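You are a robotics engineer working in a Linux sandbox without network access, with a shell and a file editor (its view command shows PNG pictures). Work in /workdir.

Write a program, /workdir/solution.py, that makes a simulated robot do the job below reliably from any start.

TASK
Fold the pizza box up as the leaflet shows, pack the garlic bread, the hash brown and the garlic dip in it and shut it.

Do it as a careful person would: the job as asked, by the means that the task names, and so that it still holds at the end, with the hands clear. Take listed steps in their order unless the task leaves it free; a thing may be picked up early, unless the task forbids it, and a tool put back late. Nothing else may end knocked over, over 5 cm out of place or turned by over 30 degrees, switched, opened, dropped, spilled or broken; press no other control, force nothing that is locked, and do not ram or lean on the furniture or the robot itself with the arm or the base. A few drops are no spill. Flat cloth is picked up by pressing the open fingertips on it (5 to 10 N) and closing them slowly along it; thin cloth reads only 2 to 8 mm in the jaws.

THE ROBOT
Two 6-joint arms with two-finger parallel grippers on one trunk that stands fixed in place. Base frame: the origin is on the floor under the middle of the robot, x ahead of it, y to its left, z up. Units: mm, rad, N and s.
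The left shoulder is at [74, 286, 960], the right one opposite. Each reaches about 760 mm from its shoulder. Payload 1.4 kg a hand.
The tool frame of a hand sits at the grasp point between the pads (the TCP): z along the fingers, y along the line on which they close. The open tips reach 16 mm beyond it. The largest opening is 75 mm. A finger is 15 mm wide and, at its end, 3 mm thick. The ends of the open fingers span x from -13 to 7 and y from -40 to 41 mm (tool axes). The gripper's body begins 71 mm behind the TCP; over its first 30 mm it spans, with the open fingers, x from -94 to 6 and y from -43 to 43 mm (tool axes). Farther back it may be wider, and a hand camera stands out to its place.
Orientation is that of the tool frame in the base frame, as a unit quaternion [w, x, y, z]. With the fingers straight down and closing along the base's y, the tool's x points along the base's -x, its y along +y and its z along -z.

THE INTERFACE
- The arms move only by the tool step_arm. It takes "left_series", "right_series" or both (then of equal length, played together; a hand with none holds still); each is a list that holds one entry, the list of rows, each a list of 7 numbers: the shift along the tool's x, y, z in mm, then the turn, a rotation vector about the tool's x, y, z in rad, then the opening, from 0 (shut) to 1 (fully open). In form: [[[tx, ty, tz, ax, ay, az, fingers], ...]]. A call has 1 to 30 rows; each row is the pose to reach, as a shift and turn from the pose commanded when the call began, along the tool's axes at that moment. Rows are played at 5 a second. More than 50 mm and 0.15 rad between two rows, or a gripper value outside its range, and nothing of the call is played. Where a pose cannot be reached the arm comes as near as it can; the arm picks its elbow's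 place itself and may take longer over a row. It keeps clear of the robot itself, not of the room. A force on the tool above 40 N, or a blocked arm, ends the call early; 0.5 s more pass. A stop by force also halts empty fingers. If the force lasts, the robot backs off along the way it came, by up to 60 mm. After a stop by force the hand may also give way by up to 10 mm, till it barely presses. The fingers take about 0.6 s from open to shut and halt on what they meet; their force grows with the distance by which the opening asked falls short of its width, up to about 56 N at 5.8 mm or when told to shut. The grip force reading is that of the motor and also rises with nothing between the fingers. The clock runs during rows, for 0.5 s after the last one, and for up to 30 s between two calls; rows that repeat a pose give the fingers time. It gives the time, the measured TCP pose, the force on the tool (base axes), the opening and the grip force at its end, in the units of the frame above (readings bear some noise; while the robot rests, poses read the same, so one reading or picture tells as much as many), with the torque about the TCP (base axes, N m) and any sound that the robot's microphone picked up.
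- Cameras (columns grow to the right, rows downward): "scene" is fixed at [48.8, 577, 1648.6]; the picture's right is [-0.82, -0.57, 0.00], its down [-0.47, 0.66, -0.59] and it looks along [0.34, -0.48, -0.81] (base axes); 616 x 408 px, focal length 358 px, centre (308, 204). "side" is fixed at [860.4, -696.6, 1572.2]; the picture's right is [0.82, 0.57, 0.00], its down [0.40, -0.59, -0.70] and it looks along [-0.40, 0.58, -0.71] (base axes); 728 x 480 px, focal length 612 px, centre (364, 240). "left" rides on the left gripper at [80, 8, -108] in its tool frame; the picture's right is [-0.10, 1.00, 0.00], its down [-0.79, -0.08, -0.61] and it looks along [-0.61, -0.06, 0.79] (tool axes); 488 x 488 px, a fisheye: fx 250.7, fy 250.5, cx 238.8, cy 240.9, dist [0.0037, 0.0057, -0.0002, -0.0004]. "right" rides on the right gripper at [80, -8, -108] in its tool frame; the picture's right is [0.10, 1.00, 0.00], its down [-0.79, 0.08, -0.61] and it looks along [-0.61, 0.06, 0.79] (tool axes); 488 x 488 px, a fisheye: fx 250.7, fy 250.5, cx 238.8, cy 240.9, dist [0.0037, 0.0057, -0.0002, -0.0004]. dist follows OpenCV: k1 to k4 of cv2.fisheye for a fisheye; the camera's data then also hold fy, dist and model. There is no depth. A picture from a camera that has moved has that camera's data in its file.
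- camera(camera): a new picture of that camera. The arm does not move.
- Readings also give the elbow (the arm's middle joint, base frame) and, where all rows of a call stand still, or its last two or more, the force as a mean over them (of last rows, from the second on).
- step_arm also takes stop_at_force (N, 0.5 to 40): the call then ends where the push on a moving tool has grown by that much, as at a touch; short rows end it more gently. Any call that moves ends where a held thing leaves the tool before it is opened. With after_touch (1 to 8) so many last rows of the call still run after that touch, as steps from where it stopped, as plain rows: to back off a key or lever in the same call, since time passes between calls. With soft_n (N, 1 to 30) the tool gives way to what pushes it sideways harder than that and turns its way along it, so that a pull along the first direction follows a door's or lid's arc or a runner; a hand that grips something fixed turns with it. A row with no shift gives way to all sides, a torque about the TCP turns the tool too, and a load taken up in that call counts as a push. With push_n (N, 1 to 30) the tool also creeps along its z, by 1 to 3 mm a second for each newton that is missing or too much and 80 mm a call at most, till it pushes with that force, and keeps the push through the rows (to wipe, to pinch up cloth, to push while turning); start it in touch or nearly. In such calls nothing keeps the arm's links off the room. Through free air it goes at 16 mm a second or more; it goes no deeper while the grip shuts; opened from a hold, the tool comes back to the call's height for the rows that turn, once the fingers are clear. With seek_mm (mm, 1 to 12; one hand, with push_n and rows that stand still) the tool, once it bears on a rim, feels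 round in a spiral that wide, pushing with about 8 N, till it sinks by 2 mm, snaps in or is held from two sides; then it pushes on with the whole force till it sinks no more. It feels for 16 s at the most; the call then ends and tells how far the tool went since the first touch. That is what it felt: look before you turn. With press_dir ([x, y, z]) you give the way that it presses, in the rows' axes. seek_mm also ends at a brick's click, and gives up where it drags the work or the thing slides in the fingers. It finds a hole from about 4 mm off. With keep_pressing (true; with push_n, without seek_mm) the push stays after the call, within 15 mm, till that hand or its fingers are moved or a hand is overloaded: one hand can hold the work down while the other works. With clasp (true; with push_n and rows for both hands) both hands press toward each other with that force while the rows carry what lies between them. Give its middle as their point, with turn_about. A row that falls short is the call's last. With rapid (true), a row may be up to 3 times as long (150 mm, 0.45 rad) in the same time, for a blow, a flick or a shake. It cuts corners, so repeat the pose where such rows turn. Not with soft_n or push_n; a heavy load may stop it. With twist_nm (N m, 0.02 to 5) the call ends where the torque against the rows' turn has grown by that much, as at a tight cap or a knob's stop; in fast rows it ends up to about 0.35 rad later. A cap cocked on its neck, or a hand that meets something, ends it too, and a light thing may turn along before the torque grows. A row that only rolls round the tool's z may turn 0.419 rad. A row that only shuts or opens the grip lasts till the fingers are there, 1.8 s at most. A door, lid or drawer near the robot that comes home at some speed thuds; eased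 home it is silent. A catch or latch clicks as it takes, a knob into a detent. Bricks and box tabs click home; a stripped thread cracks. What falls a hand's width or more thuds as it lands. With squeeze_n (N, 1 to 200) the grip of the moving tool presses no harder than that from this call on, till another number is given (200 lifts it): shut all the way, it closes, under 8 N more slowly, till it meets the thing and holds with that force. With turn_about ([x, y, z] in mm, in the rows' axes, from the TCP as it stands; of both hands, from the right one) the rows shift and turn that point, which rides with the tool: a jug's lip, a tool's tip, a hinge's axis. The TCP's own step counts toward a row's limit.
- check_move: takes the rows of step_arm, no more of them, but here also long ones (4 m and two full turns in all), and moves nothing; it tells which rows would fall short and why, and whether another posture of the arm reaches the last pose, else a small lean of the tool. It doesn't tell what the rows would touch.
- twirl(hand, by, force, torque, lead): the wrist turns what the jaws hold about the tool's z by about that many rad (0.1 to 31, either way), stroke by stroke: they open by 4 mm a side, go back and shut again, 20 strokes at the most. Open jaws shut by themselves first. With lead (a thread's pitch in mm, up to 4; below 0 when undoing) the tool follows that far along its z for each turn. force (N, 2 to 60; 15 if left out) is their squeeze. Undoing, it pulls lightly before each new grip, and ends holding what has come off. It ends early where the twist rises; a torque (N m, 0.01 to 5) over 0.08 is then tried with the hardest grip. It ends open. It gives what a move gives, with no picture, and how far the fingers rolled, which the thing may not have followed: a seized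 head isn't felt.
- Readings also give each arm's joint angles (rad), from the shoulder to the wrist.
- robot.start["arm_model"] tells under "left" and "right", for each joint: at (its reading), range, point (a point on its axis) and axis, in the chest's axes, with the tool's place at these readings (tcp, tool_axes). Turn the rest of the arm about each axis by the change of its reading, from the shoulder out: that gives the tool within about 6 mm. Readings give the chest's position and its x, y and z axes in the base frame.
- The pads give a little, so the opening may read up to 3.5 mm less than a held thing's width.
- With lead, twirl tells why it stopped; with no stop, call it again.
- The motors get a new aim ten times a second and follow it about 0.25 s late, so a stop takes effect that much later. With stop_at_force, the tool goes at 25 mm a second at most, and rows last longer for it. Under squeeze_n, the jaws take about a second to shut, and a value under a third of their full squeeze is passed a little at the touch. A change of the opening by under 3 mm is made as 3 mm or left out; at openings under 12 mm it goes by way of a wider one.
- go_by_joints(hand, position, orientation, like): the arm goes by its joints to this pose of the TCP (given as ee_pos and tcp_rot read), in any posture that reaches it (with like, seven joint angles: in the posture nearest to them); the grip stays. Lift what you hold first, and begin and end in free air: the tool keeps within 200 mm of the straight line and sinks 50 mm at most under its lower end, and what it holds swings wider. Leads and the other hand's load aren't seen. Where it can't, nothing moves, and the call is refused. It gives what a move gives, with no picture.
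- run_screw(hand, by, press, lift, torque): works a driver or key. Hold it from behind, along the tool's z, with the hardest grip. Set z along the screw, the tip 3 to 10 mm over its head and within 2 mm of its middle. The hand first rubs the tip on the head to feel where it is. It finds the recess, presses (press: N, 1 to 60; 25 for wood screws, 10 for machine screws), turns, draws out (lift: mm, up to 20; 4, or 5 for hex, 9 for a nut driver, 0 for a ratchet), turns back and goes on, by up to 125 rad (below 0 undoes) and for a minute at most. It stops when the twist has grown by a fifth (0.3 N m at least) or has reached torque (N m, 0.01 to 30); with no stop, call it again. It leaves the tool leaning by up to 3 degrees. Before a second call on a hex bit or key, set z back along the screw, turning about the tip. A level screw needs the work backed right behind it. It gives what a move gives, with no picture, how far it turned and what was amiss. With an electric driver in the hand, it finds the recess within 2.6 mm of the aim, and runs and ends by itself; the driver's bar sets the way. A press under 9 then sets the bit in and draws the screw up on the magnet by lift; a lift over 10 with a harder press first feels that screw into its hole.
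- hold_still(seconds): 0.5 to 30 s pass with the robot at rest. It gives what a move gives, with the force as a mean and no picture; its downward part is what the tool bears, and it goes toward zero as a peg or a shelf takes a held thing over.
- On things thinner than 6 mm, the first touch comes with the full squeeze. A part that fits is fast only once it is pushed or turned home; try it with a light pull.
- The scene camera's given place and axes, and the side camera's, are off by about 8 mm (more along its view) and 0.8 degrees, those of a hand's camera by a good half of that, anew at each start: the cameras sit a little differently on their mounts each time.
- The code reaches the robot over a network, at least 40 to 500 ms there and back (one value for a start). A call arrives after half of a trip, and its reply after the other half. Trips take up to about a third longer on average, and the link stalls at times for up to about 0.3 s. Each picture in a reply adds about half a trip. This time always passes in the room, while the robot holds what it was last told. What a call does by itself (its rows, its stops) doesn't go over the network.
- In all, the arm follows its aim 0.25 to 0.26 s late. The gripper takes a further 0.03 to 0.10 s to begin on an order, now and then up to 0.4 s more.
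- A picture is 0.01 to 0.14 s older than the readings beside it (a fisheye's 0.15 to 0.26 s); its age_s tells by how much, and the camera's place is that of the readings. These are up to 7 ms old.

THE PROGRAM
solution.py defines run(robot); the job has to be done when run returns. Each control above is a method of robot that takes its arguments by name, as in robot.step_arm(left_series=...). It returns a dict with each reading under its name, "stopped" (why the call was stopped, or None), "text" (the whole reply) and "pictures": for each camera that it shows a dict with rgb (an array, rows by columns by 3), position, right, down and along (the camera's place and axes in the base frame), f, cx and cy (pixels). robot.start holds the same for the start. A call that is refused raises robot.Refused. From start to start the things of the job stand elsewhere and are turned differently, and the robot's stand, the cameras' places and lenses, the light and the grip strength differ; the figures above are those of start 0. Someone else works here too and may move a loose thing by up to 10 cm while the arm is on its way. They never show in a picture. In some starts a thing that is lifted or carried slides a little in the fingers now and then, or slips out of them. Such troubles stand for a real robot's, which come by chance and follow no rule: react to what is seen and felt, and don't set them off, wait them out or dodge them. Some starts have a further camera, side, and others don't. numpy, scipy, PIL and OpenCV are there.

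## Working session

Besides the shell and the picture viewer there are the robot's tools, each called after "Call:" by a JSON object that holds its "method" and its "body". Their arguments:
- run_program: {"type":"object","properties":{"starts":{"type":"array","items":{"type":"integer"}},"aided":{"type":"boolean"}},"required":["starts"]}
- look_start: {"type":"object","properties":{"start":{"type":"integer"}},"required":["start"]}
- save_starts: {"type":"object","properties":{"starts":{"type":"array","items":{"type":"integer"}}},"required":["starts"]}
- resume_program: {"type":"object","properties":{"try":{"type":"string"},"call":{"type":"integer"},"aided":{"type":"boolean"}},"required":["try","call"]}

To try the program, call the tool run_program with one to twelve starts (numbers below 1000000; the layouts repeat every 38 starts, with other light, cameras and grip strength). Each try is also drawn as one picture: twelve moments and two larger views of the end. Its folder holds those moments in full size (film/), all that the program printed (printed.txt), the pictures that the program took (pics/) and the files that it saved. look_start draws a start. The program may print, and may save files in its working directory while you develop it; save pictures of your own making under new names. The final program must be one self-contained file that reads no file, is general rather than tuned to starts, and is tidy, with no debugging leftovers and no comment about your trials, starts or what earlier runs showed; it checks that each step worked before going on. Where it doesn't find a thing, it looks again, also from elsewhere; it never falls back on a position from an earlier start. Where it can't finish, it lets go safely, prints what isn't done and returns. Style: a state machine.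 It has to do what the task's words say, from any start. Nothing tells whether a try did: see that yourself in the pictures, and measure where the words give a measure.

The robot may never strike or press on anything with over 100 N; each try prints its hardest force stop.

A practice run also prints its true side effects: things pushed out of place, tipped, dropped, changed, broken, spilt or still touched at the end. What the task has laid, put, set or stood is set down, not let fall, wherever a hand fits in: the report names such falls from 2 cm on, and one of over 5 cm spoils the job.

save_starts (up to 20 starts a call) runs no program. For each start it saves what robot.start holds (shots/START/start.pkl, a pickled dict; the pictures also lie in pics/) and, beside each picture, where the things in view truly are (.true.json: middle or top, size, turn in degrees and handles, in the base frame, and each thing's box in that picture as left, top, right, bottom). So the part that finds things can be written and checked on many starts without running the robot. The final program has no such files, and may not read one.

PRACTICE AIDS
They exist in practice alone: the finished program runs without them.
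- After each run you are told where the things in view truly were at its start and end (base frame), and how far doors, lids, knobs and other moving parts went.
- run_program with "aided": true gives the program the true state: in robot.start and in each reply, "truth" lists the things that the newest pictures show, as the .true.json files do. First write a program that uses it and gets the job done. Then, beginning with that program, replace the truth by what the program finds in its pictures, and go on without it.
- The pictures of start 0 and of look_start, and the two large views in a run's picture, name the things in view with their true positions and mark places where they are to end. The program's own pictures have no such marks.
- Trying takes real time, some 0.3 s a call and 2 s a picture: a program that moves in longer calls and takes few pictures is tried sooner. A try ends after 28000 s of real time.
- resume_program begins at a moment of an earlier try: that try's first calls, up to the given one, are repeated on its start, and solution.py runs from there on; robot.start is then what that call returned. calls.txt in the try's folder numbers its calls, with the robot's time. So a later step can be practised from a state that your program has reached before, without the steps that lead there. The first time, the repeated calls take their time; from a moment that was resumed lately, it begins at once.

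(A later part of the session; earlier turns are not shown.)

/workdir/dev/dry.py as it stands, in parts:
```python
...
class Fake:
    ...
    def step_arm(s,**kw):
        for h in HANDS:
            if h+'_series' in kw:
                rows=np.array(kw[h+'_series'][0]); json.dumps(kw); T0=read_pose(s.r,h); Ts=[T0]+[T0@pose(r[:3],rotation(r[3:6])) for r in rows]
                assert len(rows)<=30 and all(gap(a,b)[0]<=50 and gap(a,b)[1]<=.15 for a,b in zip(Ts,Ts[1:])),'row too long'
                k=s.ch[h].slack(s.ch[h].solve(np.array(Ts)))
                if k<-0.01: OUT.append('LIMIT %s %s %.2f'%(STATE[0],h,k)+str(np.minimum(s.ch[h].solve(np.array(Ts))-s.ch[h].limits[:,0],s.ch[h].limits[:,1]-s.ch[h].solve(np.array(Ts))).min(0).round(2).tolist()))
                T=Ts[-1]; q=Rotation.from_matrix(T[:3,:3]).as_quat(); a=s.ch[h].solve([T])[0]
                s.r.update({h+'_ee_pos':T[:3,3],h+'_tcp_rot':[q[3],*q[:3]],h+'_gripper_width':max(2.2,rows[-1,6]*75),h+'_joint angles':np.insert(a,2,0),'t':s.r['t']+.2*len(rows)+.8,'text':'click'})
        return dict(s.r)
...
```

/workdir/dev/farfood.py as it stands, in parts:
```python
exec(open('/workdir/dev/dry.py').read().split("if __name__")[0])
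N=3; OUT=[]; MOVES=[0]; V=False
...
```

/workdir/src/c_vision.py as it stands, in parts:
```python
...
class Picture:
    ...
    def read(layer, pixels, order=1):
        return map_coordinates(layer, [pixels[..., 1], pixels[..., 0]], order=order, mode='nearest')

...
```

```bash
cd /workdir && cat src/k_tray.py
```

```text
# --------------------------------------------------------------------------
# The tray.  Flat card cannot be pinched off the table, so each side is begun at its front ear.
# --------------------------------------------------------------------------

class LiftEar(Step):
    """One fingertip stands on the side wall, the other takes the ear's free edge, and the hand rolls."""

    options = choices(flip=EITHER_WAY, lean={0: 0, 12: 6, 22: 9})
    LENGTH, TOP = 162.7 - EAR_V, 42
    INSET = WIDEST - 6 - LENGTH

    def __init__(self, hands, end):
        super().__init__(hands)
        self.side, self.ear, self.sign = 'side' + end, 'front ear' + end, SIGNS[end]
        self.touching, self.spot = (self.ear, self.side, 'back ear' + end), (self.sign * 120, -EAR_V, 0)
        self.station = at(400 if end == '-' else 385, 330)

    def done(self):
        return self.angle(self.ear) > 11 or self.angle(self.side) > 22

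    def stop(self, box, flip, lean, roll, between, lift=0, press=0, inset=INSET, **more):
        """Rolled round the standing fingertip, with `between` mm from pad to pad.  It leans toward the floor."""
        tip = TIP + flip * between / 2 * Y + (0 if lean == 0 else 4 if flip * self.sign > 0 else -10) * X
        axes = turn(-X, roll) @ turn(Y, -self.sign * lean) @ tool_axes(-Z, -flip * X)
        return Stop(box @ at_tip([self.sign * 122.5, inset - EAR_V, CARD + lift], axes, tip),
                    push=-press * Z, tip=tip, **more)

    def moments(self, place, flip, lean):
        box = placed(place)
        return [self.moment(self.stop(box, flip, lean, roll, 72, lift).tool, 70, box, bears=apply(box, self.spot))
                for roll, lift in ((self.TOP + 2, 0), (20, 0), (-4, 0), (0, 60))]

    def act(self, flip, lean):
        hands, hand, span = self.hands, self.hand, self.INSET + self.LENGTH - 1
        self.approach(self.stop(self.belief.box(), flip, lean, 0, OPEN, 60).tool, OPEN)
        self.begin({self.ear: 18.0})
        stop = partial(self.stop, self.belief.box(), flip, lean)
        hands.trace(hand, [stop(-3.5, span + 7, 9), stop(-3.5, span + 7, 5), stop(-3.5, span + 7, 0, 2, rows=2),
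                           stop(-3.5, span, 0, 2, opening=span * JAW, rows=2), stop(-3.5, span, 0, 15, rows=2),
                           stop(-3.5, span, 0, 15, opening=0, rows=3)], squeeze_n=8)
        hands.expect_width(hand, 55, 74, 'ear')
        spans = ((roll, self.INSET * cosd(roll) + math.sqrt(self.LENGTH ** 2 - (self.INSET * sind(roll) + 2) ** 2))
                 for roll in (0, 4, 8, *np.linspace(14, self.TOP, 5), self.TOP))
        hands.trace(hand, [stop(roll, span, 0, 15) for roll, span in spans], squeeze_n=8, gripping=False)
        slipped = hands.width(hand) < 48
        hands.trace(hand, [stop(self.TOP, WIDEST, 3, opening=OPEN, rows=2),
                           stop(0.7 * self.TOP, WIDEST, 12, inset=self.INSET + 5),
                           *[stop(0, WIDEST, 55, inset=self.INSET + 10)] * 2], gripping=False)
        self.belief.expect_folds({self.side: self.angle(self.side) / 3}, 0.5)
        self.review(self.belief.place(), 4.0, [self.before])
        if slipped:
            self.belief.expect_folds({self.ear: min(self.angle(self.ear), 7.0)})


def slides(usual, *others):
    """Ways in which the box may slide while a crease is bent, to keep the hand within its reach."""
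    return {usual: 0, **{other: 1 + np.linalg.norm(np.subtract(other, usual)) / 40 for other in others}}


class StartSide(Bend):
    """The raised ear is taken by its two edges, and lifts the side wall with it."""

    opening, leaving, squeeze, widths, press = 66, 66, 45, (36, 47), 5

    def __init__(self, hands, end):
        super().__init__(hands)
        self.panel, self.ear, self.sign = 'side' + end, 'front ear' + end, SIGNS[end]
        self.touching, self.spot = (self.panel, self.ear, 'back ear' + end), (self.sign * 110, -60, 0)
        self.station = at(400, 330) if end == '-' else at(370, 310)
        slide = slides((-60, 0), (-30, 0), (0, 0)) if end == '-' else slides((10, 0), (40, 0), (70, 0))
        self.options = choices(flip=EITHER_WAY, top={64: 0, 60: 3, 56: 7, 52: 13}, slide=slide)

    def done(self):
        return self.angle(self.panel) > 22

    def course(self, place, flip, top, slide):
        grip = at_tip([self.sign * 126.5, -EAR_V - 33 * cosd(self.angle(self.ear)), 5.5], tool_axes(-Z, flip * Y))
        end = place if self.sign < 0 else place - at(min(40, place[0] - self.room.edge - 55))
        return grip, [self.scene(place, {}), self.scene(place + at(*slide), {self.panel: top}),
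                      self.scene(end, {self.panel: KEEPS * top})]

    def take(self, entry, first):
        self.hands.trace(self.hand, [Stop(backed(entry, 15)), Stop(entry, rows=2), Stop(entry, 0)],
                         squeeze_n=self.squeeze)

    def leave(self, tool):
        return leave(tool, self.leaving, 20)[:3] + [Stop(raised(backed(tool, 40), 30))] * 2

    def outcome(self, keys):
        return {self.panel: 0.54 * keys[1].folds[self.panel]}

    def recover(self):
        super().recover()
        self.belief.expect_folds({self.ear: min(self.angle(self.ear), 8.0)})


class FoldSide(Bend):
    """The slanting side wall is pinched by its faces.  The far one must stand by itself; the near one is held later."""

    opening, leaving, hover, lift = 56, 56, 55, 4

    def __init__(self, hands, end):
        super().__init__(hands)
        self.panel, self.sign = 'side' + end, SIGNS[end]
        self.ears = 'front ear' + end, 'back ear' + end
        self.touching = self.panel, *self.ears, 'front ear-', 'front ear+', 'side-', 'side+'
        self.spot = self.sign * 80, -40, 0
        ahead = {32: 0, 36: 1, 40: 2, 44: 4, 48: 7}
        if end == '+':
            self.station, self.setting, self.enough = at(335, 300), 12, 83
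            self.options = choices(flip=EITHER_WAY, ahead=ahead, top={153: 0, 150: 4},
                                   slide=slides((80, 30), (110, 30), (50, 30), (50, 0)))
        else:
            self.station, self.setting, self.enough = at(415, 300), 6, 72
            self.options = choices(flip=EITHER_WAY, ahead=ahead, top={136: 0, 132: 3},
                                   slide=slides((-55, 0), (-85, 0), (-25, 0)))

    def done(self):
        return self.angle(self.panel) > self.enough

    def course(self, place, flip, ahead, top, slide):
        now, far = self.angle(self.panel), place + at(*slide)
        end = far - at(0, slide[1]) if self.sign > 0 else place + at(-25, -45, -4)
        return (pinch((self.sign * (SIDE_U + 35), -70), (-self.sign, 0), flip),
                [self.scene(place, {self.panel: min(now + ahead, max(now, 80))}), self.scene(far, {self.panel: top}),
                 self.scene(end, {self.panel: 100 if self.sign > 0 else 80})])

    def entry(self, place, grip, first):
        """The hand stands steeper than the wall, with its outer fingertip just over the table."""
        steep, now = first.folds[self.panel], self.angle(self.panel)
        if now > 55:
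            return super().entry(place, grip, first)
        tool = backed(self.tool(first, grip), -35)
        outward = tool[:3, 1] * np.sign(self.sign * tool[:3, 1] @ placed(place)[:3, 0])
        far = WALL * sind(steep - now) + CARD / 2 + 6
        height = max(10, ((far + 2) * cosd(steep) + 2) / sind(steep))
        return pose(outward * (far - finger_offset(self.opening))) @ backed(tool, height)

    def take(self, entry, first):
        trace = partial(self.hands.trace, self.hand, gripping=False)
        trace([Stop(backed(entry, 15)), Stop(entry, rows=2), Stop(entry, 30, rows=2), Stop(entry, 0)], squeeze_n=14)
        trace([Stop(first, rows=3), Stop(first, rows=2)], squeeze_n=25)
        trace([Stop(first, rows=3)], squeeze_n=200)

    def outcome(self, keys):
        top = keys[1].folds[self.panel]
        ears = {ear: -21.0 if top > 140 else min(self.angle(ear), 8.0) for ear in self.ears}
        return {self.panel: 0.585 * top, **ears}


class FoldEar(Bend):
    """An ear of an upright side is pinched from above and turned in, while the side is pressed on the table."""

    press = 8

    def __init__(self, hands, name):
        super().__init__(hands)
        self.panel, self.side, self.sign = name, 'side' + name[-1], SIGNS[name[-1]]
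        self.way = -1 if name.startswith('front') else 1
        self.touching, self.spot = (name, self.side), (self.sign * 70, self.way * 90, 0)
        self.station = at(390, 255, -4)
        top, self.setting, self.enough = (150, 8, 77) if self.way < 0 else (140, 4, 70)
        self.options = choices(flip=EITHER_WAY, top={top: 0, top - 6: 4})

    def done(self):
        return self.angle(self.panel) > self.enough

    def bearing(self, box):
        return apply(box, [self.sign * SIDE_U, -self.way * 10, 0])

    def course(self, place, flip, top):
        side = np.clip(self.angle(self.side), 84, 92)
        steps = (side, max(self.angle(self.panel), 8)), (88, top), (side, KEEPS * top)
        return (pinch((self.sign * 128, self.way * (EAR_V + 45)), (-self.sign, 0), flip),
                [self.scene(place, {self.side: wall, self.panel: ear}) for wall, ear in steps])

    def outcome(self, keys):
        return {self.panel: 0.578 * keys[1].folds[self.panel]}


class RaiseFront(Bend):
    """The left hand lifts the blank by its near side, so that the right can pinch the front wall's faces."""

    hand, panel, station, touching, spot = 'right', 'front', at(385, 245, -8), FRONT_PARTS, (0, -130, 0)
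    opening, hover, press, setting = 66, 80, 2, 2.5
    options = choices(flip=EITHER_WAY, wall_flip=EITHER_WAY, u={-45: 0, -65: 2})
    WALL_GRIP = 45, 22

    def done(self):
        return self.angle('front') > 32 or self.angle('top') > 35

    @staticmethod
    def lifted(place, degrees):
        return place_of(placed(place) @ about([WING_EDGE_U, 0, 0], turn(Y, degrees)))

    def course(self, place, flip, wall_flip, u):
        steps = (self.lifted(place, 17), 18), (place, 42), (place, 84), (place, KEEPS * 84)
        return pinch((u, FRONT_V - 38), (0, 1), flip), [self.scene(where, {'front': angle}) for where, angle in steps]

    def entry(self, place, grip, first):
        return pose(-12 * self.box(first)[:3, 2]) @ self.tool(first, grip)

    def leave(self, tool):
        return leave(tool, self.leaving, 90)

    def moments(self, place, **option):
        grip = wall_grip(84, *self.WALL_GRIP, option['wall_flip'])
        return super().moments(place, **option) + [
            self.moment(backed(box @ grip, back), 36, box, hand='left', touching=('side-',))
            for box in (placed(place), placed(self.lifted(place, 17))) for back in (0, 60)]

    def grasp(self, **option):
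        hands = self.hands
        hands.park('right')
        wall = take_wall(self, *self.WALL_GRIP, option['wall_flip'])
        for near in (False, True):
            place = self.belief.place()
            grip, keys = self.course(place, **option)
            entry, tool = self.entry(place, grip, keys[0]), self.tool(keys[0], grip)
            if not near:
                hands.travel('right', raised(backed(entry, self.hover), 40), self.opening)
                hands.look('right')
        hands.trace('left', [Stop(placed(self.lifted(place, degrees)) @ wall) for degrees in (3, 6, 9, 12, 15, 17, 17)])
        hands.trace('right', [Stop(backed(entry, self.hover)), Stop(backed(entry, 6), pace=20), Stop(backed(entry, 6))])
        hands.trace('right', [Stop(blend(entry, tool, 0.5), 45), Stop(tool, 22), Stop(tool, 12), Stop(tool, 0)],
                    squeeze_n=200)
        if not ONE_CARD[0] < hands.width('right') < ONE_CARD[1]:
            hands.let_go('right')
            hands.trace('left', [Stop(placed(place) @ wall, rows=5)])
            raise Failed('the right hand has missed the front wall')
        held = self.box(keys[0]) @ wall
        hands.trace('left', leave(held)[1:3] + [Stop(pose([0, 80, 40]) @ backed(held, 60))])
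        return grip, keys

    def outcome(self, keys):
        return {'front': 42.0}


class CreaseRim(Bend):
    """Bends the first crease of the narrow wall top; the fingertips end just short of it."""

    hand, panel, station, touching, spot = 'right', 'top', at(385, 245, -8), FRONT_PARTS, (0, -130, 0)
    opening, leaving, hover, press = 30, 30, 62, 2
    DEPTH, TOP = 0.5, 100
    options = choices(flip=EITHER_WAY, u={-45: 0, -65: 2},
                      slide=slides((-25, -65, -6), (0, -65, -6), (-25, -100, -6), (0, -100, -14), (0, -30, -6)))

    def done(self):
        return self.angle('top') > 38

    def course(self, place, flip, u, slide):
        front, far = self.angle('front'), place + at(*slide)
        return (pinch((u, TOP_V + self.DEPTH), (0, 1), flip),
                [self.scene(place, {}), self.scene(mix(place, far, 0.75), {'front': 14, 'top': 72}),
                 self.scene(far, {'front': 14, 'top': self.TOP}),
                 self.scene(far, {'front': (front + 14) / 2, 'top': 55})])

    def outcome(self, keys):
        return {'front': 22.0, 'top': 53.0, 'inner': self.angle('inner')}


class RollFront(Step):
    """The left hand holds the near side upright.  One finger of the right raises the front wall and rolls the
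    inner wall over the ears; then the jaws squeeze all three, and stroke the tabs down into their slots."""

    hand, station, touching, spot = 'right', at(362, 185, -14), FRONT_PARTS, (0, -100, 0)
    options = choices(flip={-1: 0, 1: 3}, wall_flip={-1: 0, 1: 3}, v={55: 0, 72: 1})
    #        the hand's lean, the inner wall's fold, how far down it the finger is, the opening, the force
    ROLLING = [(40, 0, 33, 53, 4), (34, 8, 33, 48, 8), (28, 17, 33, 44, 11), (22, 27, 33, 39, 11),
               (16, 37, 33, 35, 10), (10, 47, 33, 30, 9), (5, 57, 33, 25, 8), (0, 65, 33, 20, 7), (0, 65, 33, 20, 7)]
    TRAY = {'front': 89.5, 'top': 81.0, 'inner': 99.0,
            'side-': 89.5, 'side+': 89.5, 'front ear-': 90.0, 'front ear+': 90.0}

    def done(self):
        return self.angle('front') > 82 and self.angle('inner') > 75

    @staticmethod
    def finger(box, flip, front, top, lean, inner, along, opening, force):
        """The upper fingertip on the outside of the inner wall."""
        wall = box @ panel_pose('inner', {'front': front, 'top': top, 'inner': inner})
        axes = box[:3, :3] @ tool_axes([0, sind(lean), -cosd(lean)], flip * X)
        tip = TIP - flip * finger_offset(opening) * Y
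        return Stop(at_tip(apply(wall, [-15, INNER_V - along, 0]), axes, tip), opening, force * wall[:3, 2], tip)

    def stops(self, box, flip):
        finger = partial(self.finger, box, flip)
        front, top, inner = (self.angle(name) for name in ('front', 'top', 'inner'))
        rolling = [finger(90, 90, lean, max(fold, min(inner, 15)), *more) for lean, fold, *more in self.ROLLING]
        if inner < 30:
            rising = [finger(mix(front, 90, k), mix(top, 88, k * k), 50 - 10 * k, inner, 28 + 5 * k, 58 - 5 * k, 4 * k)
                      for k in np.linspace(0, 1, 9)]
        else:        # the inner wall has been bent before, so the lower finger raises the front wall
            rising = [Stop(pose(k * box[:3, :3] @ [0, -42, 14]) @ rolling[0].tool, 58) for k in np.linspace(1, 0, 6)]
        return rising, rolling, finger(90, 90, 0, 90, 31, 9.4, 0).tool

    def moments(self, place, flip, wall_flip, v):
        box, bears = placed(place), apply(placed(place), [-SIDE_U, v, 0])
        rising, rolling, shut = self.stops(box, flip)
        tools = backed(rising[0].tool, 40), rising[0].tool, rising[-1].tool, rolling[-1].tool, raised(shut, 60)
        holds = [backed(box @ wall_grip(angle, v, 24, wall_flip), back) for angle, back in ((84, 0), (84, 60), (91, 0))]
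        return ([self.moment(tool, 40, box) for tool in tools] + [self.moment(shut, 10, box)] +
                [self.moment(tool, 30, box, None, bears, 'left', ('side-',)) for tool in holds])

    def flatten(self, shut):
        """Squeezes till the tabs have scraped over the floor, each time lower down for a longer lever."""
        hands = self.hands
        for k in range(12):
            tool = raised(shut, -min(3 * k, 9))
            hands.trace('right', [Stop(tool, min(hands.width('right') + 5, 22), rows=2), Stop(tool, 0, rows=6)],
                        gripping=False, squeeze_n=200)
            if hands.width('right') < 9.8:
                return tool
        raise Failed('the inner wall does not go down')

    def act(self, flip, wall_flip, v):
        hands = self.hands
        hands.park('right')
        take_wall(self, v, 24, wall_flip)
        holding = self.belief.box() @ wall_grip(91, v, 24, wall_flip)
        hands.trace('left', [Stop(holding, rows=3), Stop(holding, push=-8 * Z, rows=3)])
        self.begin(self.TRAY)
        self.belief.expect_folds({'side-': 91.0}, 2.0)
        self.approach(backed(self.stops(self.belief.box(), flip)[0][0].tool, 40), 58)
        rising, rolling, shut = self.stops(self.belief.box(), flip)
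        trace, clicks = partial(hands.trace, 'right', gripping=False), hands.clicks
        trace([Stop(rising[0].tool, pace=25), *rising[1:], rolling[0]], squeeze_n=200)
        trace(rolling[1:])
        for squeeze in (9, 13, 13, 16):
            tool = self.flatten(shut)
            trace([Stop(tool, rows=2), Stop(raised(shut, -10), push=-1.6 * squeeze * Z, pace=4)], squeeze_n=squeeze)
            if hands.clicks > clicks:
                break
        hands.expect_width('right', *ROLLED, 'rolled front wall')
        eased = raised(hands.tool('right'), 1)
        trace([Stop(eased, rows=2), Stop(eased), Stop(eased, 24, rows=3),
               Stop(raised(shut, 25)), Stop(raised(shut, 60))])
        hands.trace('left', leave(holding, distance=70))
        self.review(self.belief.place(), 1.5, [{'front': 51.0, 'top': 53.0, 'inner': 60.0}])


class PressRim(Step):
    """Presses the rim level with the open fingertips, which sinks the tabs home."""

    station, touching, spot = at(370, 185, -15), FRONT_PARTS, (0, -100, 0)
    options = choices(flip=EITHER_WAY, tilt={8: 0, 3: 2})

    def done(self):
        return self.angle('top') > 86

    @staticmethod
    def tool(box, flip, tilt):
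        return box @ at_tip(RIM + Y, tool_axes([0, -sind(tilt), -cosd(tilt)], flip * Y), TIP - 4 * X)

    def moments(self, place, **option):
        box = placed(place)
        tool = self.tool(box, **option)
        return [self.moment(raised(tool, lift), OPEN, box, bears=apply(box, RIM)) for lift in (0, 60)]

    def act(self, **option):
        self.approach(raised(self.tool(self.belief.box(), **option), 60), OPEN)
        self.begin({'top': 92.0, 'inner': 88.0})
        tool = self.tool(self.belief.box(), **option)
        self.hands.trace('left', [Stop(raised(tool, 6), pace=20), Stop(tool, push=-5 * Z, rows=2),
                                  Stop(tool, push=-30 * Z, rows=5)])
        self.hands.wait(3)
        self.hands.trace('left', [Stop(tool, rows=2), Stop(raised(tool, 60)), Stop(raised(tool, 60))])
        self.review(self.belief.place(), 1.5)
```

```bash
cd /workdir && python3 - <<'P'
s=open('dev/dry.py').read()
s=s.replace("max(2.2,rows[-1,6]*75)","max(54 if 'ear' in STATE[0] and 'lift' in STATE[0] else 2.2,rows[-1,6]*75)")
open('dev/dry.py','w').write(s)
P
cat src/m_job.py; nproc; python3 dev/dry.py 24 17 3
```

```text
# --------------------------------------------------------------------------
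# The survey, and the job as a state machine
# --------------------------------------------------------------------------

def sight_food(hands, view, name, middle, reach):
    """Looks for a food in one view: in the box, on the board or on the table.  Notes and gives its pose, or None."""
    room, box, foot = hands.room, hands.belief.box(), BOARD_TOP
    for _ in range(2):
        where, score = find_food(view, FOODS[name], foot, middle, reach)
        middle, reach = where[:2, 3], 24
        if (np.abs(apply(inverse(box), where[:3, 3])[:2]) < 100).all():
            foot = TABLE + CARD
        elif room.board is not None and (np.abs(apply(inverse(room.board), where[:3, 3])) > BOARD.max(0))[:2].any():
            foot = TABLE
    where = where if score > 0.58 else None
    room.note_food(name, where, box)
    return where


def locate_foods(hands, names):
    """Looks from above with the right hand, then with the fixed cameras, till all these foods are seen."""
    def views():
        for y in (-250, -120, -380, hands.belief.place()[1]):
            yield from map(hands.view, hands.tour('right', np.array([420, y, TABLE]), [(250, 0, 22, 0)]))
        hands.park('right')
        yield from (hands.view(hands.picture(camera)) for camera in hands.fixed)

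    hands.park('left')
    for view in views():
        names = [name for name in names if sight_food(hands, view, name, (480, -130), 380) is None]
        if not names:
            return
    raise Failed(f'the {" and the ".join(names)} cannot be found')


class Survey(Step):
    """Finds the blank and what stands round it, and measures the arms and cameras against the blank."""

    attempts, finished = 3, False

    def done(self):
        return self.finished

    def find_blank(self, pictures):
        found = [find_box(self.hands.view(picture), {}, at(420, 150), (200, 250, 60)) for picture in pictures]
        place, score = max(found, key=lambda result: result[1])
        self.belief.expect_box(place, 15)
        return score > 0.5

    def measure(self, hand, spot):
        """Gives the pictures that were taken on the way."""
        pictures, seen = [], 0
        for picture in self.hands.tour(hand, apply(self.belief.box(), spot)):
            if hand not in self.hands.mounted:
                self.hands.fit_mount(picture)
            seen += self.hands.recognise(picture)
            pictures.append(picture)
        if seen < 2:
            raise Failed(f'the {hand} hand does not see the blank')
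        return pictures

    def run(self):
        hands, room = self.hands, self.room
        pictures = [hands.picture(camera) for camera in (*HANDS, *hands.fixed)]
        for picture in pictures[:2]:
            hands.fit_mount(picture)
        if not self.find_blank(pictures):
            hands.park(*HANDS)
            if not self.find_blank([hands.picture(camera) for camera in ('left', *hands.fixed)]):
                raise Failed('the blank cannot be found')
        pictures = pictures[:1] + self.measure('left', (0, 0, 0))
        ahead = [*hands.tour('left', np.array([330, 250, TABLE]), [(260, 0, 65, 0)])]
        hands.park(*HANDS)
        fixed = [hands.picture(camera) for camera in hands.fixed]
        for picture in fixed:
            hands.recognise(picture)
        place, score = find_leaflet([hands.view(picture) for picture in ahead + fixed])
        room.leaflet = placed(at(*place)) if score > 0.45 else None
        pictures += fixed + [hands.picture(hand) for hand in HANDS]
        room.edge = find_table_edge([hands.view(picture) for picture in pictures], self.belief.place()[0] - 120)[0]
        room.update()
        self.measure('right', (-20, -170, 0))
        locate_foods(hands, list(FOODS))
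        spots = np.array([where[:2, 3] for where in room.foods.values()])
        row = np.linalg.svd(spots - spots.mean(0))[2][0]
        room.board = placed(at(*spots.mean(0), math.degrees(math.atan2(row[1], row[0]))))
        room.update()
        self.finished = True

    def recover(self):
        self.hands.park(*HANDS)


class Job:
    """The state machine.  A state is left for the next once its step is seen to be done; where the step fails,
    the hands are freed and the machine goes on from the state that is named for that, or from the same."""

    def __init__(self, robot):
        self.robot, self.hands = robot, Hands(robot)
        table = [
            # state, its step, and the state after a failure
            ('survey', Survey),
            ('lift the near ear', partial(LiftEar, end='-')),
            ('start the near side', partial(StartSide, end='-'), 'lift the near ear'),
            ('lift the far ear', partial(LiftEar, end='+')),
            ('start the far side', partial(StartSide, end='+'), 'lift the far ear'),
            ('fold the far side', partial(FoldSide, end='+'), 'lift the far ear'),
            ('fold the near side', partial(FoldSide, end='-'), 'lift the near ear'),
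            ('fold the far front ear', partial(FoldEar, name='front ear+')),
            ('fold the near front ear', partial(FoldEar, name='front ear-')),
            ('fold the far back ear', partial(FoldEar, name='back ear+')),
            ('fold the near back ear', partial(FoldEar, name='back ear-')),
            ('raise the front wall', RaiseFront),
            ('crease the rim', CreaseRim, 'raise the front wall'),
            ('roll the front wall over', RollFront, 'fold the far side'),
            ('press the tabs home', PressRim, 'roll the front wall over'),
            ('raise the back wall', RaiseBack),
            ('take the box up', TakeBox),
            ('fold the first wing', partial(FoldWing, end='-'), 'take the box up'),
            ('fold the second wing', partial(FoldWing, end='+'), 'take the box up'),
            ('put the box down', PutBox),
            ('fold the flap', FoldFlap),
            ('set the box ready', Align),
            *((f'pack the {name}', partial(Pack, name=name)) for name in FOODS),
            ('shut the lid', Shut, 'fold the flap'),
        ]
        self.states = [state for state, *_ in table]
        self.steps = {state: step(self.hands) for state, step, *_ in table}
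        self.after_success = dict(zip(self.states, self.states[1:] + [None]))
        self.after_failure = {state: (*back, state)[0] for state, _, *back in table}
        self.attempts = Counter()

    def advance(self, state):
        """Works at a state once, and gives the next."""
        step = self.steps[state]
        if step.done():
            return self.after_success[state]
        if self.attempts[state] >= step.attempts:
            raise Failed(f'cannot {state}')
        try:
            self.attempts[state] += 1
            step.run()
        except Moved as trouble:
            print(f'{state}: {trouble}')
            self.attempts[state] -= 0.7
        except (Failed, self.robot.Refused) as trouble:
            print(f'{state}: {trouble}')
            self.recover(step)
            return self.after_failure[state]
        return state

    def recover(self, step):
        for _ in range(2):
            with contextlib.suppress(Failed, self.robot.Refused):
                return step.recover()
        return step.recover()

    def run(self):
        state = self.states[0]
        try:
            while state is not None:
                state = self.advance(state)
            print('The box is folded, packed and shut.')
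        except (Failed, self.robot.Refused) as trouble:
            print(f'Giving up: {trouble}.  Not done: ' + ', '.join(self.states[self.states.index(state):]) + '.')
        self.withdraw()

    def withdraw(self):
        hands = self.hands
        with contextlib.suppress(Failed, self.robot.Refused):
            if hands.grip is not None:
                self.steps['put the box down'].act()
        for hand in HANDS[::-1]:
            with contextlib.suppress(Failed, self.robot.Refused):
                hands.park(hand)


def run(robot):
    Job(robot).run()
2
24 e160 t518 moves 6 cpu 8 roll front wall over:m3/c0 OK
17 e210 t545 moves 8 cpu 37 raise front wall:m5/c2 roll front wall over:m5/c3 OK
3 e310 t548 moves 8 cpu 10 pack garlic bread:m10/c16 OK
```

```bash
cd /workdir && cat src/l_lid.py
```

```text
# --------------------------------------------------------------------------
# The lid, the food, and shutting the box
# --------------------------------------------------------------------------

class RaiseBack(Bend):
    """The tray is tipped over onto its back wall while the lid lies on the table, which leaves the lid raised."""

    panel, lying, station, touching, spot = 'floor', 'back', at(370, 185, -15), tuple(PANELS), (0, 150, 0)
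    opening, widths, press = 36, ROLLED, 2
    options = choices(top={88: 0, 84: 2, 80: 4, 72: 8}, u={50: 0, 0: 1}, lean={25: 0, 12: 1},
                      slide=slides((30, -215, 15), (30, -165, 15), (60, -215, 15), (0, -215, 15), (60, -165, 25)))

    def done(self):
        return self.angle('back') > 15

    def course(self, place, top, u, lean, slide):
        flat = self.scene(place, {'back': 0.0})
        return (at_tip([u, -103.2, 23], tool_axes([sind(lean), 0, -cosd(lean)], -X)),
                [flat, self.scene(place + at(*slide), {'back': top}), flat])

    def outcome(self, keys):
        return {'back': 0.32 * keys[1].folds['back'], 'lid': 7.0, 'back ear-': 83.0, 'back ear+': 83.0}


class FoldWing(Bend):
    """The left hand holds the box with its lid toward the right hand, which turns a wing up from the lid's end."""

    hand, touching = 'right', ('back', 'lid', 'flap', 'wing-', 'wing+')
    opening, leaving, hover, setting = 50, 24, 75, 10
    options = choices(top={157: 0, 153: 4}, slant={10: 0, 20: 2})

    def __init__(self, hands, end):
        super().__init__(hands)
        self.panel, self.sign = 'wing' + end, SIGNS[end]
        self.spot = self.sign * 60, 280, 60
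        self.station = at(400, 215, -213, 20) if end == '-' else at(415, 215, -197, 20)

    def done(self):
        return self.angle(self.panel) > 84

    def run(self):
        if self.hands.grip is None:
            raise Failed('the box is not held')
        super().run()

    def course(self, place, top, slant):
        grip = pinch((self.sign * (WING_U + 27), 331), (-self.sign * sind(slant), -cosd(slant)), -self.sign)
        return grip, [self.scene(place, {self.panel: angle}) for angle in (self.angle(self.panel), top, 0.6 * top)]

    def outcome(self, keys):
        return {self.panel: 0.586 * keys[1].folds[self.panel], 'lid': self.angle('lid') + 1}


class FoldFlap(Bend):
    """The flap is left a little short of square, so that it will wedge against the front wall."""

    panel, station, touching, spot = 'flap', at(365, 145, -15), FoldWing.touching, (0, 320, 100)
    opening, leaving, setting = 56, 40, 6
    options = choices(slant={50: 0, 70: 0, 90: 0}, u={0: 0, -40: 1}, flip=EITHER_WAY, first={20: 0, 0: 0},
                      lower={0: 0, 8: 2, 16: 5})

    def done(self):
        return self.angle('flap') > 68 or self.angle('back') + self.angle('lid') > 164

    def course(self, place, slant, u, flip, first, lower):
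        back = self.angle('back')
        steps = (back, max(first, self.angle('flap'))), (back - lower, 132), (back, KEEPS * 132)
        return (pinch((u, FLAP_V + 16), (cosd(slant), -sind(slant)), flip),
                [self.scene(place, {'back': wall, 'flap': flap}) for wall, flap in steps])

    def outcome(self, keys):
        return {'flap': 78.0, 'back': self.angle('back'), 'lid': self.angle('lid')}


class Shut(Step):
    """The left hand pushes the lid over.  The right holds the rim at a slant, and the flap slides in on its finger."""

    station, touching, spot = at(365, 145, -15), tuple(PANELS), (0, -40, 50)
    options = choices(flip={-1: 0, 1: 3}, lean={24: 0, 12: 1, 0: 2})
    #          the lid's fold, how far from its crease it is pushed, the fingers' slope
    LOWERING = [(22, 162, 48), (30, 153, 50), (38, 144, 52), (46, 135, 54), (54, 126, 56), (62, 118, 58), (70, 110, 60)]
    SHUT = {'back': 88.0, 'lid': 93.0, 'flap': 86.0, 'back ear-': 89.0, 'back ear+': 89.0}
    SPRUNG = [dict(zip(('back', 'lid', 'flap'), folds))
              for folds in ((52.0, 54.0, 62.0), (70.0, 57.0, 62.0), (88.0, 60.0, 62.0), (88.0, 80.0, 88.0))]

    def done(self):
        return self.angle('back') + self.angle('lid') > 175

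    def ajar(self):
        return self.angle('back') + self.angle('lid') > 164

    @staticmethod
    def pusher(box, lean, back, lid, far, slope, force=2.0):
        """The shut fingers on the outside of the lid."""
        panel = box @ panel_pose('lid', {'back': back, 'lid': lid})
        axes = box[:3, :3] @ tool_axes(turn(Y, -lean) @ [0, -cosd(slope), -sind(slope)], -X)
        off, rest = max(0, slope - back - lid + 9), FLAP_V - LID_V - far + 1.5
        tip = apply(panel, [-35, LID_V + far + rest * (1 - cosd(off)), -2.5 - rest * sind(off)])
        return Stop(at_tip(tip, axes), 0, force * panel[:3, 2])

    @staticmethod
    def guide(box, flip):
        return box @ at_tip([0, -101.3, 41.3], tool_axes([0, sind(30), -cosd(30)], flip * X))

    def course(self):
        back, lid = self.angle('back'), self.angle('lid')
        rising = [(mix(back, 88, k), mix(lid, max(lid, 16), k), 186 - 16 * k, 68 - 20 * k)
                  for k in np.linspace(0, 1, 7)]
        return rising + rising[-1:] + [(90, *stage) for stage in self.LOWERING if stage[0] > lid]

    def moments(self, place, flip, lean):
        box = placed(place)
        moments = [self.moment(self.pusher(box, lean, back, lid, *more).tool, 0, box,
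                               self.folds({'back': back, 'lid': lid}))
                   for back, lid, *more in self.course()[::2] + [(90, 90, 106, 60)]]
        if self.ajar():
            return moments[-1:]
        return moments + [self.moment(pose(25 * box[:3, 1]) @ moments[0].tool, 0, box)] + [
            self.moment(backed(self.guide(box, flip), back), 36, box, None, apply(box, RIM), 'right', FRONT_PARTS)
            for back in (0, 60, 100)]

    def lower(self, flip, lean):
        """Brings the lid down till the flap is behind the front wall."""
        hands, right = self.hands, partial(self.hands.trace, 'right', gripping=False)
        self.approach(backed(self.guide(self.belief.box(), flip), 60), 36, 'right')
        box = self.belief.box()
        guide = self.guide(box, flip)
        right([Stop(guide, pace=20), Stop(guide), Stop(guide, 24, rows=2), Stop(guide, 0)], squeeze_n=14)
        hands.expect_width('right', 10.5, 21, 'rim')
        right([Stop(guide, push=1.5 * box[:3, 1] - 7 * Z, rows=3)])
        stages = self.course() + [(90, lid, 106, 60, 3) for lid in (73, 76, 78, 80, 82, 84, 84, 84)]
        stops = [self.pusher(box, lean, *stage) for stage in stages]
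        hands.travel('left', pose(25 * box[:3, 1]) @ stops[0].tool, 0)
        self.begin(self.SHUT)
        hands.trace('left', stops, gripping=False)
        loose = pose(-2 * box[:3, 1]) @ hands.tool('right')
        right([Stop(loose, rows=2), Stop(loose, hands.width('right') + 7, rows=2), Stop(backed(loose, 25), rows=2),
               Stop(backed(loose, 100), 36)])

    def act(self, flip, lean):
        hands, ajar = self.hands, self.ajar()
        hands.park('left')
        if ajar:
            self.approach(raised(self.pusher(self.belief.box(), lean, 90, 90, 106, 60).tool, 70), 0)
            self.begin(self.SHUT)
        else:
            self.lower(flip, lean)
        stops = [self.pusher(self.belief.box(), lean, 90, lid, 106, 60, force)
                 for lid, force in ((87, 4), (90, 5), (90, 10), (90, 10))]
        hands.trace('left', stops, gripping=False)
        hands.wait(20 if ajar else 6)
        pressing = stops[-1].tool
        hands.trace('left', [Stop(raised(pressing, 25), rows=2), Stop(raised(pressing, 90))], gripping=False)
        hands.park('left')
        self.review(self.belief.place(), 5.0, self.SPRUNG, 'scene' if ajar else 'right')
        if not self.done():
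            raise Failed('the lid has not stayed shut')

    def recover(self):
        for hand in HANDS[::-1]:
            self.hands.let_go(hand)
        self.hands.park(*HANDS)
        self.review(self.belief.place(), 6.0, self.SPRUNG if self.after else (), 'scene')


class Align(Shut):
    """Brings the empty box to where it can be shut."""

    ready = False

    def done(self):
        return self.ready

    def act(self, **option):
        self.ready = True


class Pack(Step):
    """Sets a food down at its slot in the box."""

    hand, attempts = 'right', 5

    def __init__(self, hands, name):
        super().__init__(hands)
        self.name, self.food = name, FOODS[name]
        if self.food.length > self.food.width:
            spins = {whole + off: abs(off) / 2 for off in (0, -14, 14, -27, 27) for whole in (0, 180)}
            turns = {90: 0, 75: 1, 105: 1, 60: 3}
        else:
            spins, turns = dict.fromkeys(range(0, 360, 20), 0), {90: 0, 70: 0, 110: 0, 50: 0.5, 30: 1}
        self.options = choices(spin=spins, tilt={22: 0, 12: 1, 30: 1, 0: 2, 38: 2, 45: 4},
                               cant={0: 0, -5: 2, 5: 2, -9: 5, 9: 5},
                               shift={0: 0, -18: 3, -26: 6} if self.food.length > 90 else {0: 0}, laid=turns)

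    def done(self):
        return self.name in self.room.packed

    def obstacles(self):
        cloud = self.room.without(self.name)
        packed = [food_cloud(FOODS[name], self.belief.box() @ where) for name, where in self.room.packed.items()]
        return np.vstack([cloud[cloud[:, 2] > BOARD_TOP + 4], *packed])

    def tools(self, box, spin, tilt, cant, shift, laid):
        """The tool where it takes the food and where it sets it down, and the food's pose there."""
        low = 4 + 4 * sind(tilt) + 25 * abs(sind(cant))
        grip = at_tip([shift + (7 - low / 2) * sind(tilt) / cosd(tilt), 0, low],
                      turn(X, cant) @ turn(Y, -tilt) @ tool_axes(-Z, -X))
        slot, spun = box @ pose([*self.food.slot, CARD], turn(Z, laid)), pose(axes=turn(Z, spin))
        return self.room.foods[self.name] @ spun @ grip, slot @ grip, slot @ inverse(spun)

    def moments(self, place, **option):
        box = placed(place)
        take, put, _ = self.tools(box, **option)
        return [self.moment(raised(tool, lift), width, box)
                for tool, width in ((take, 70), (put, self.food.width + 12)) for lift in (0, 67)]

    def run(self):
        if self.name not in self.room.foods:
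            locate_foods(self.hands, [self.name])
        if not self.done():
            super().run()

    def spy(self, expected):
        """Looks whether the food is where it is expected; it is forgotten unless it is seen.

        The hand's camera looks at a slant, so it tells little of how far off the food is.
        """
        view = self.hands.view(self.hands.picture('right'))
        found = sight_food(self.hands, view, self.name, expected[:2, 3], 36)
        if found is None:
            raise Moved(f'the {self.name} is not where it was')
        sight, shift = unit((found - view[1])[:3, 3] * [1, 1, 0]), (found - expected)[:3, 3]
        turned = (heading(found) - heading(expected) + 90) % 180 - 90 if self.food.length > self.food.width else 0
        if np.linalg.norm(shift) > 18 or abs(turned) > 12:
            raise Moved(f'the {self.name} has moved')
        where = pose(found[:3, 3] - 0.65 * (shift @ sight) * sight, turn(Z, heading(expected) + turned))
        self.room.note_food(self.name, where, self.belief.box())

    def act(self, **option):
        hands, width = self.hands, self.food.width
        hands.travel('right', raised(self.tools(self.belief.box(), **option)[0], 60))
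        self.spy(self.room.foods[self.name])
        take, put, _ = self.tools(self.belief.box(), **option)
        hands.trace('right', [Stop(take, pace=20), Stop(take), Stop(take, width + 12), Stop(take, 0)], squeeze_n=5)
        self.holds()
        hands.trace('right', [Stop(raised(take, 56), pace=20), Stop(raised(put, 63), pace=30, swing=True),
                              Stop(raised(put, 63))])
        self.holds()
        if not hands.look('right'):
            hands.look('scene')
        _, put, laid = self.tools(self.belief.box(), **option)
        hands.trace('right', [Stop(raised(put, 63)), Stop(raised(put, 2), pace=20), Stop(raised(put, 2)),
                              Stop(raised(put, 2), width + 12, rows=2), Stop(raised(put, 65), pace=25),
                              Stop(raised(put, 65), OPEN, rows=2)])
        self.spy(laid)

    def holds(self):
        self.hands.expect_width('right', self.food.width - 16, self.food.width + 14, self.name)

    def recover(self):
        self.room.note_food(self.name)
        super().recover()
```

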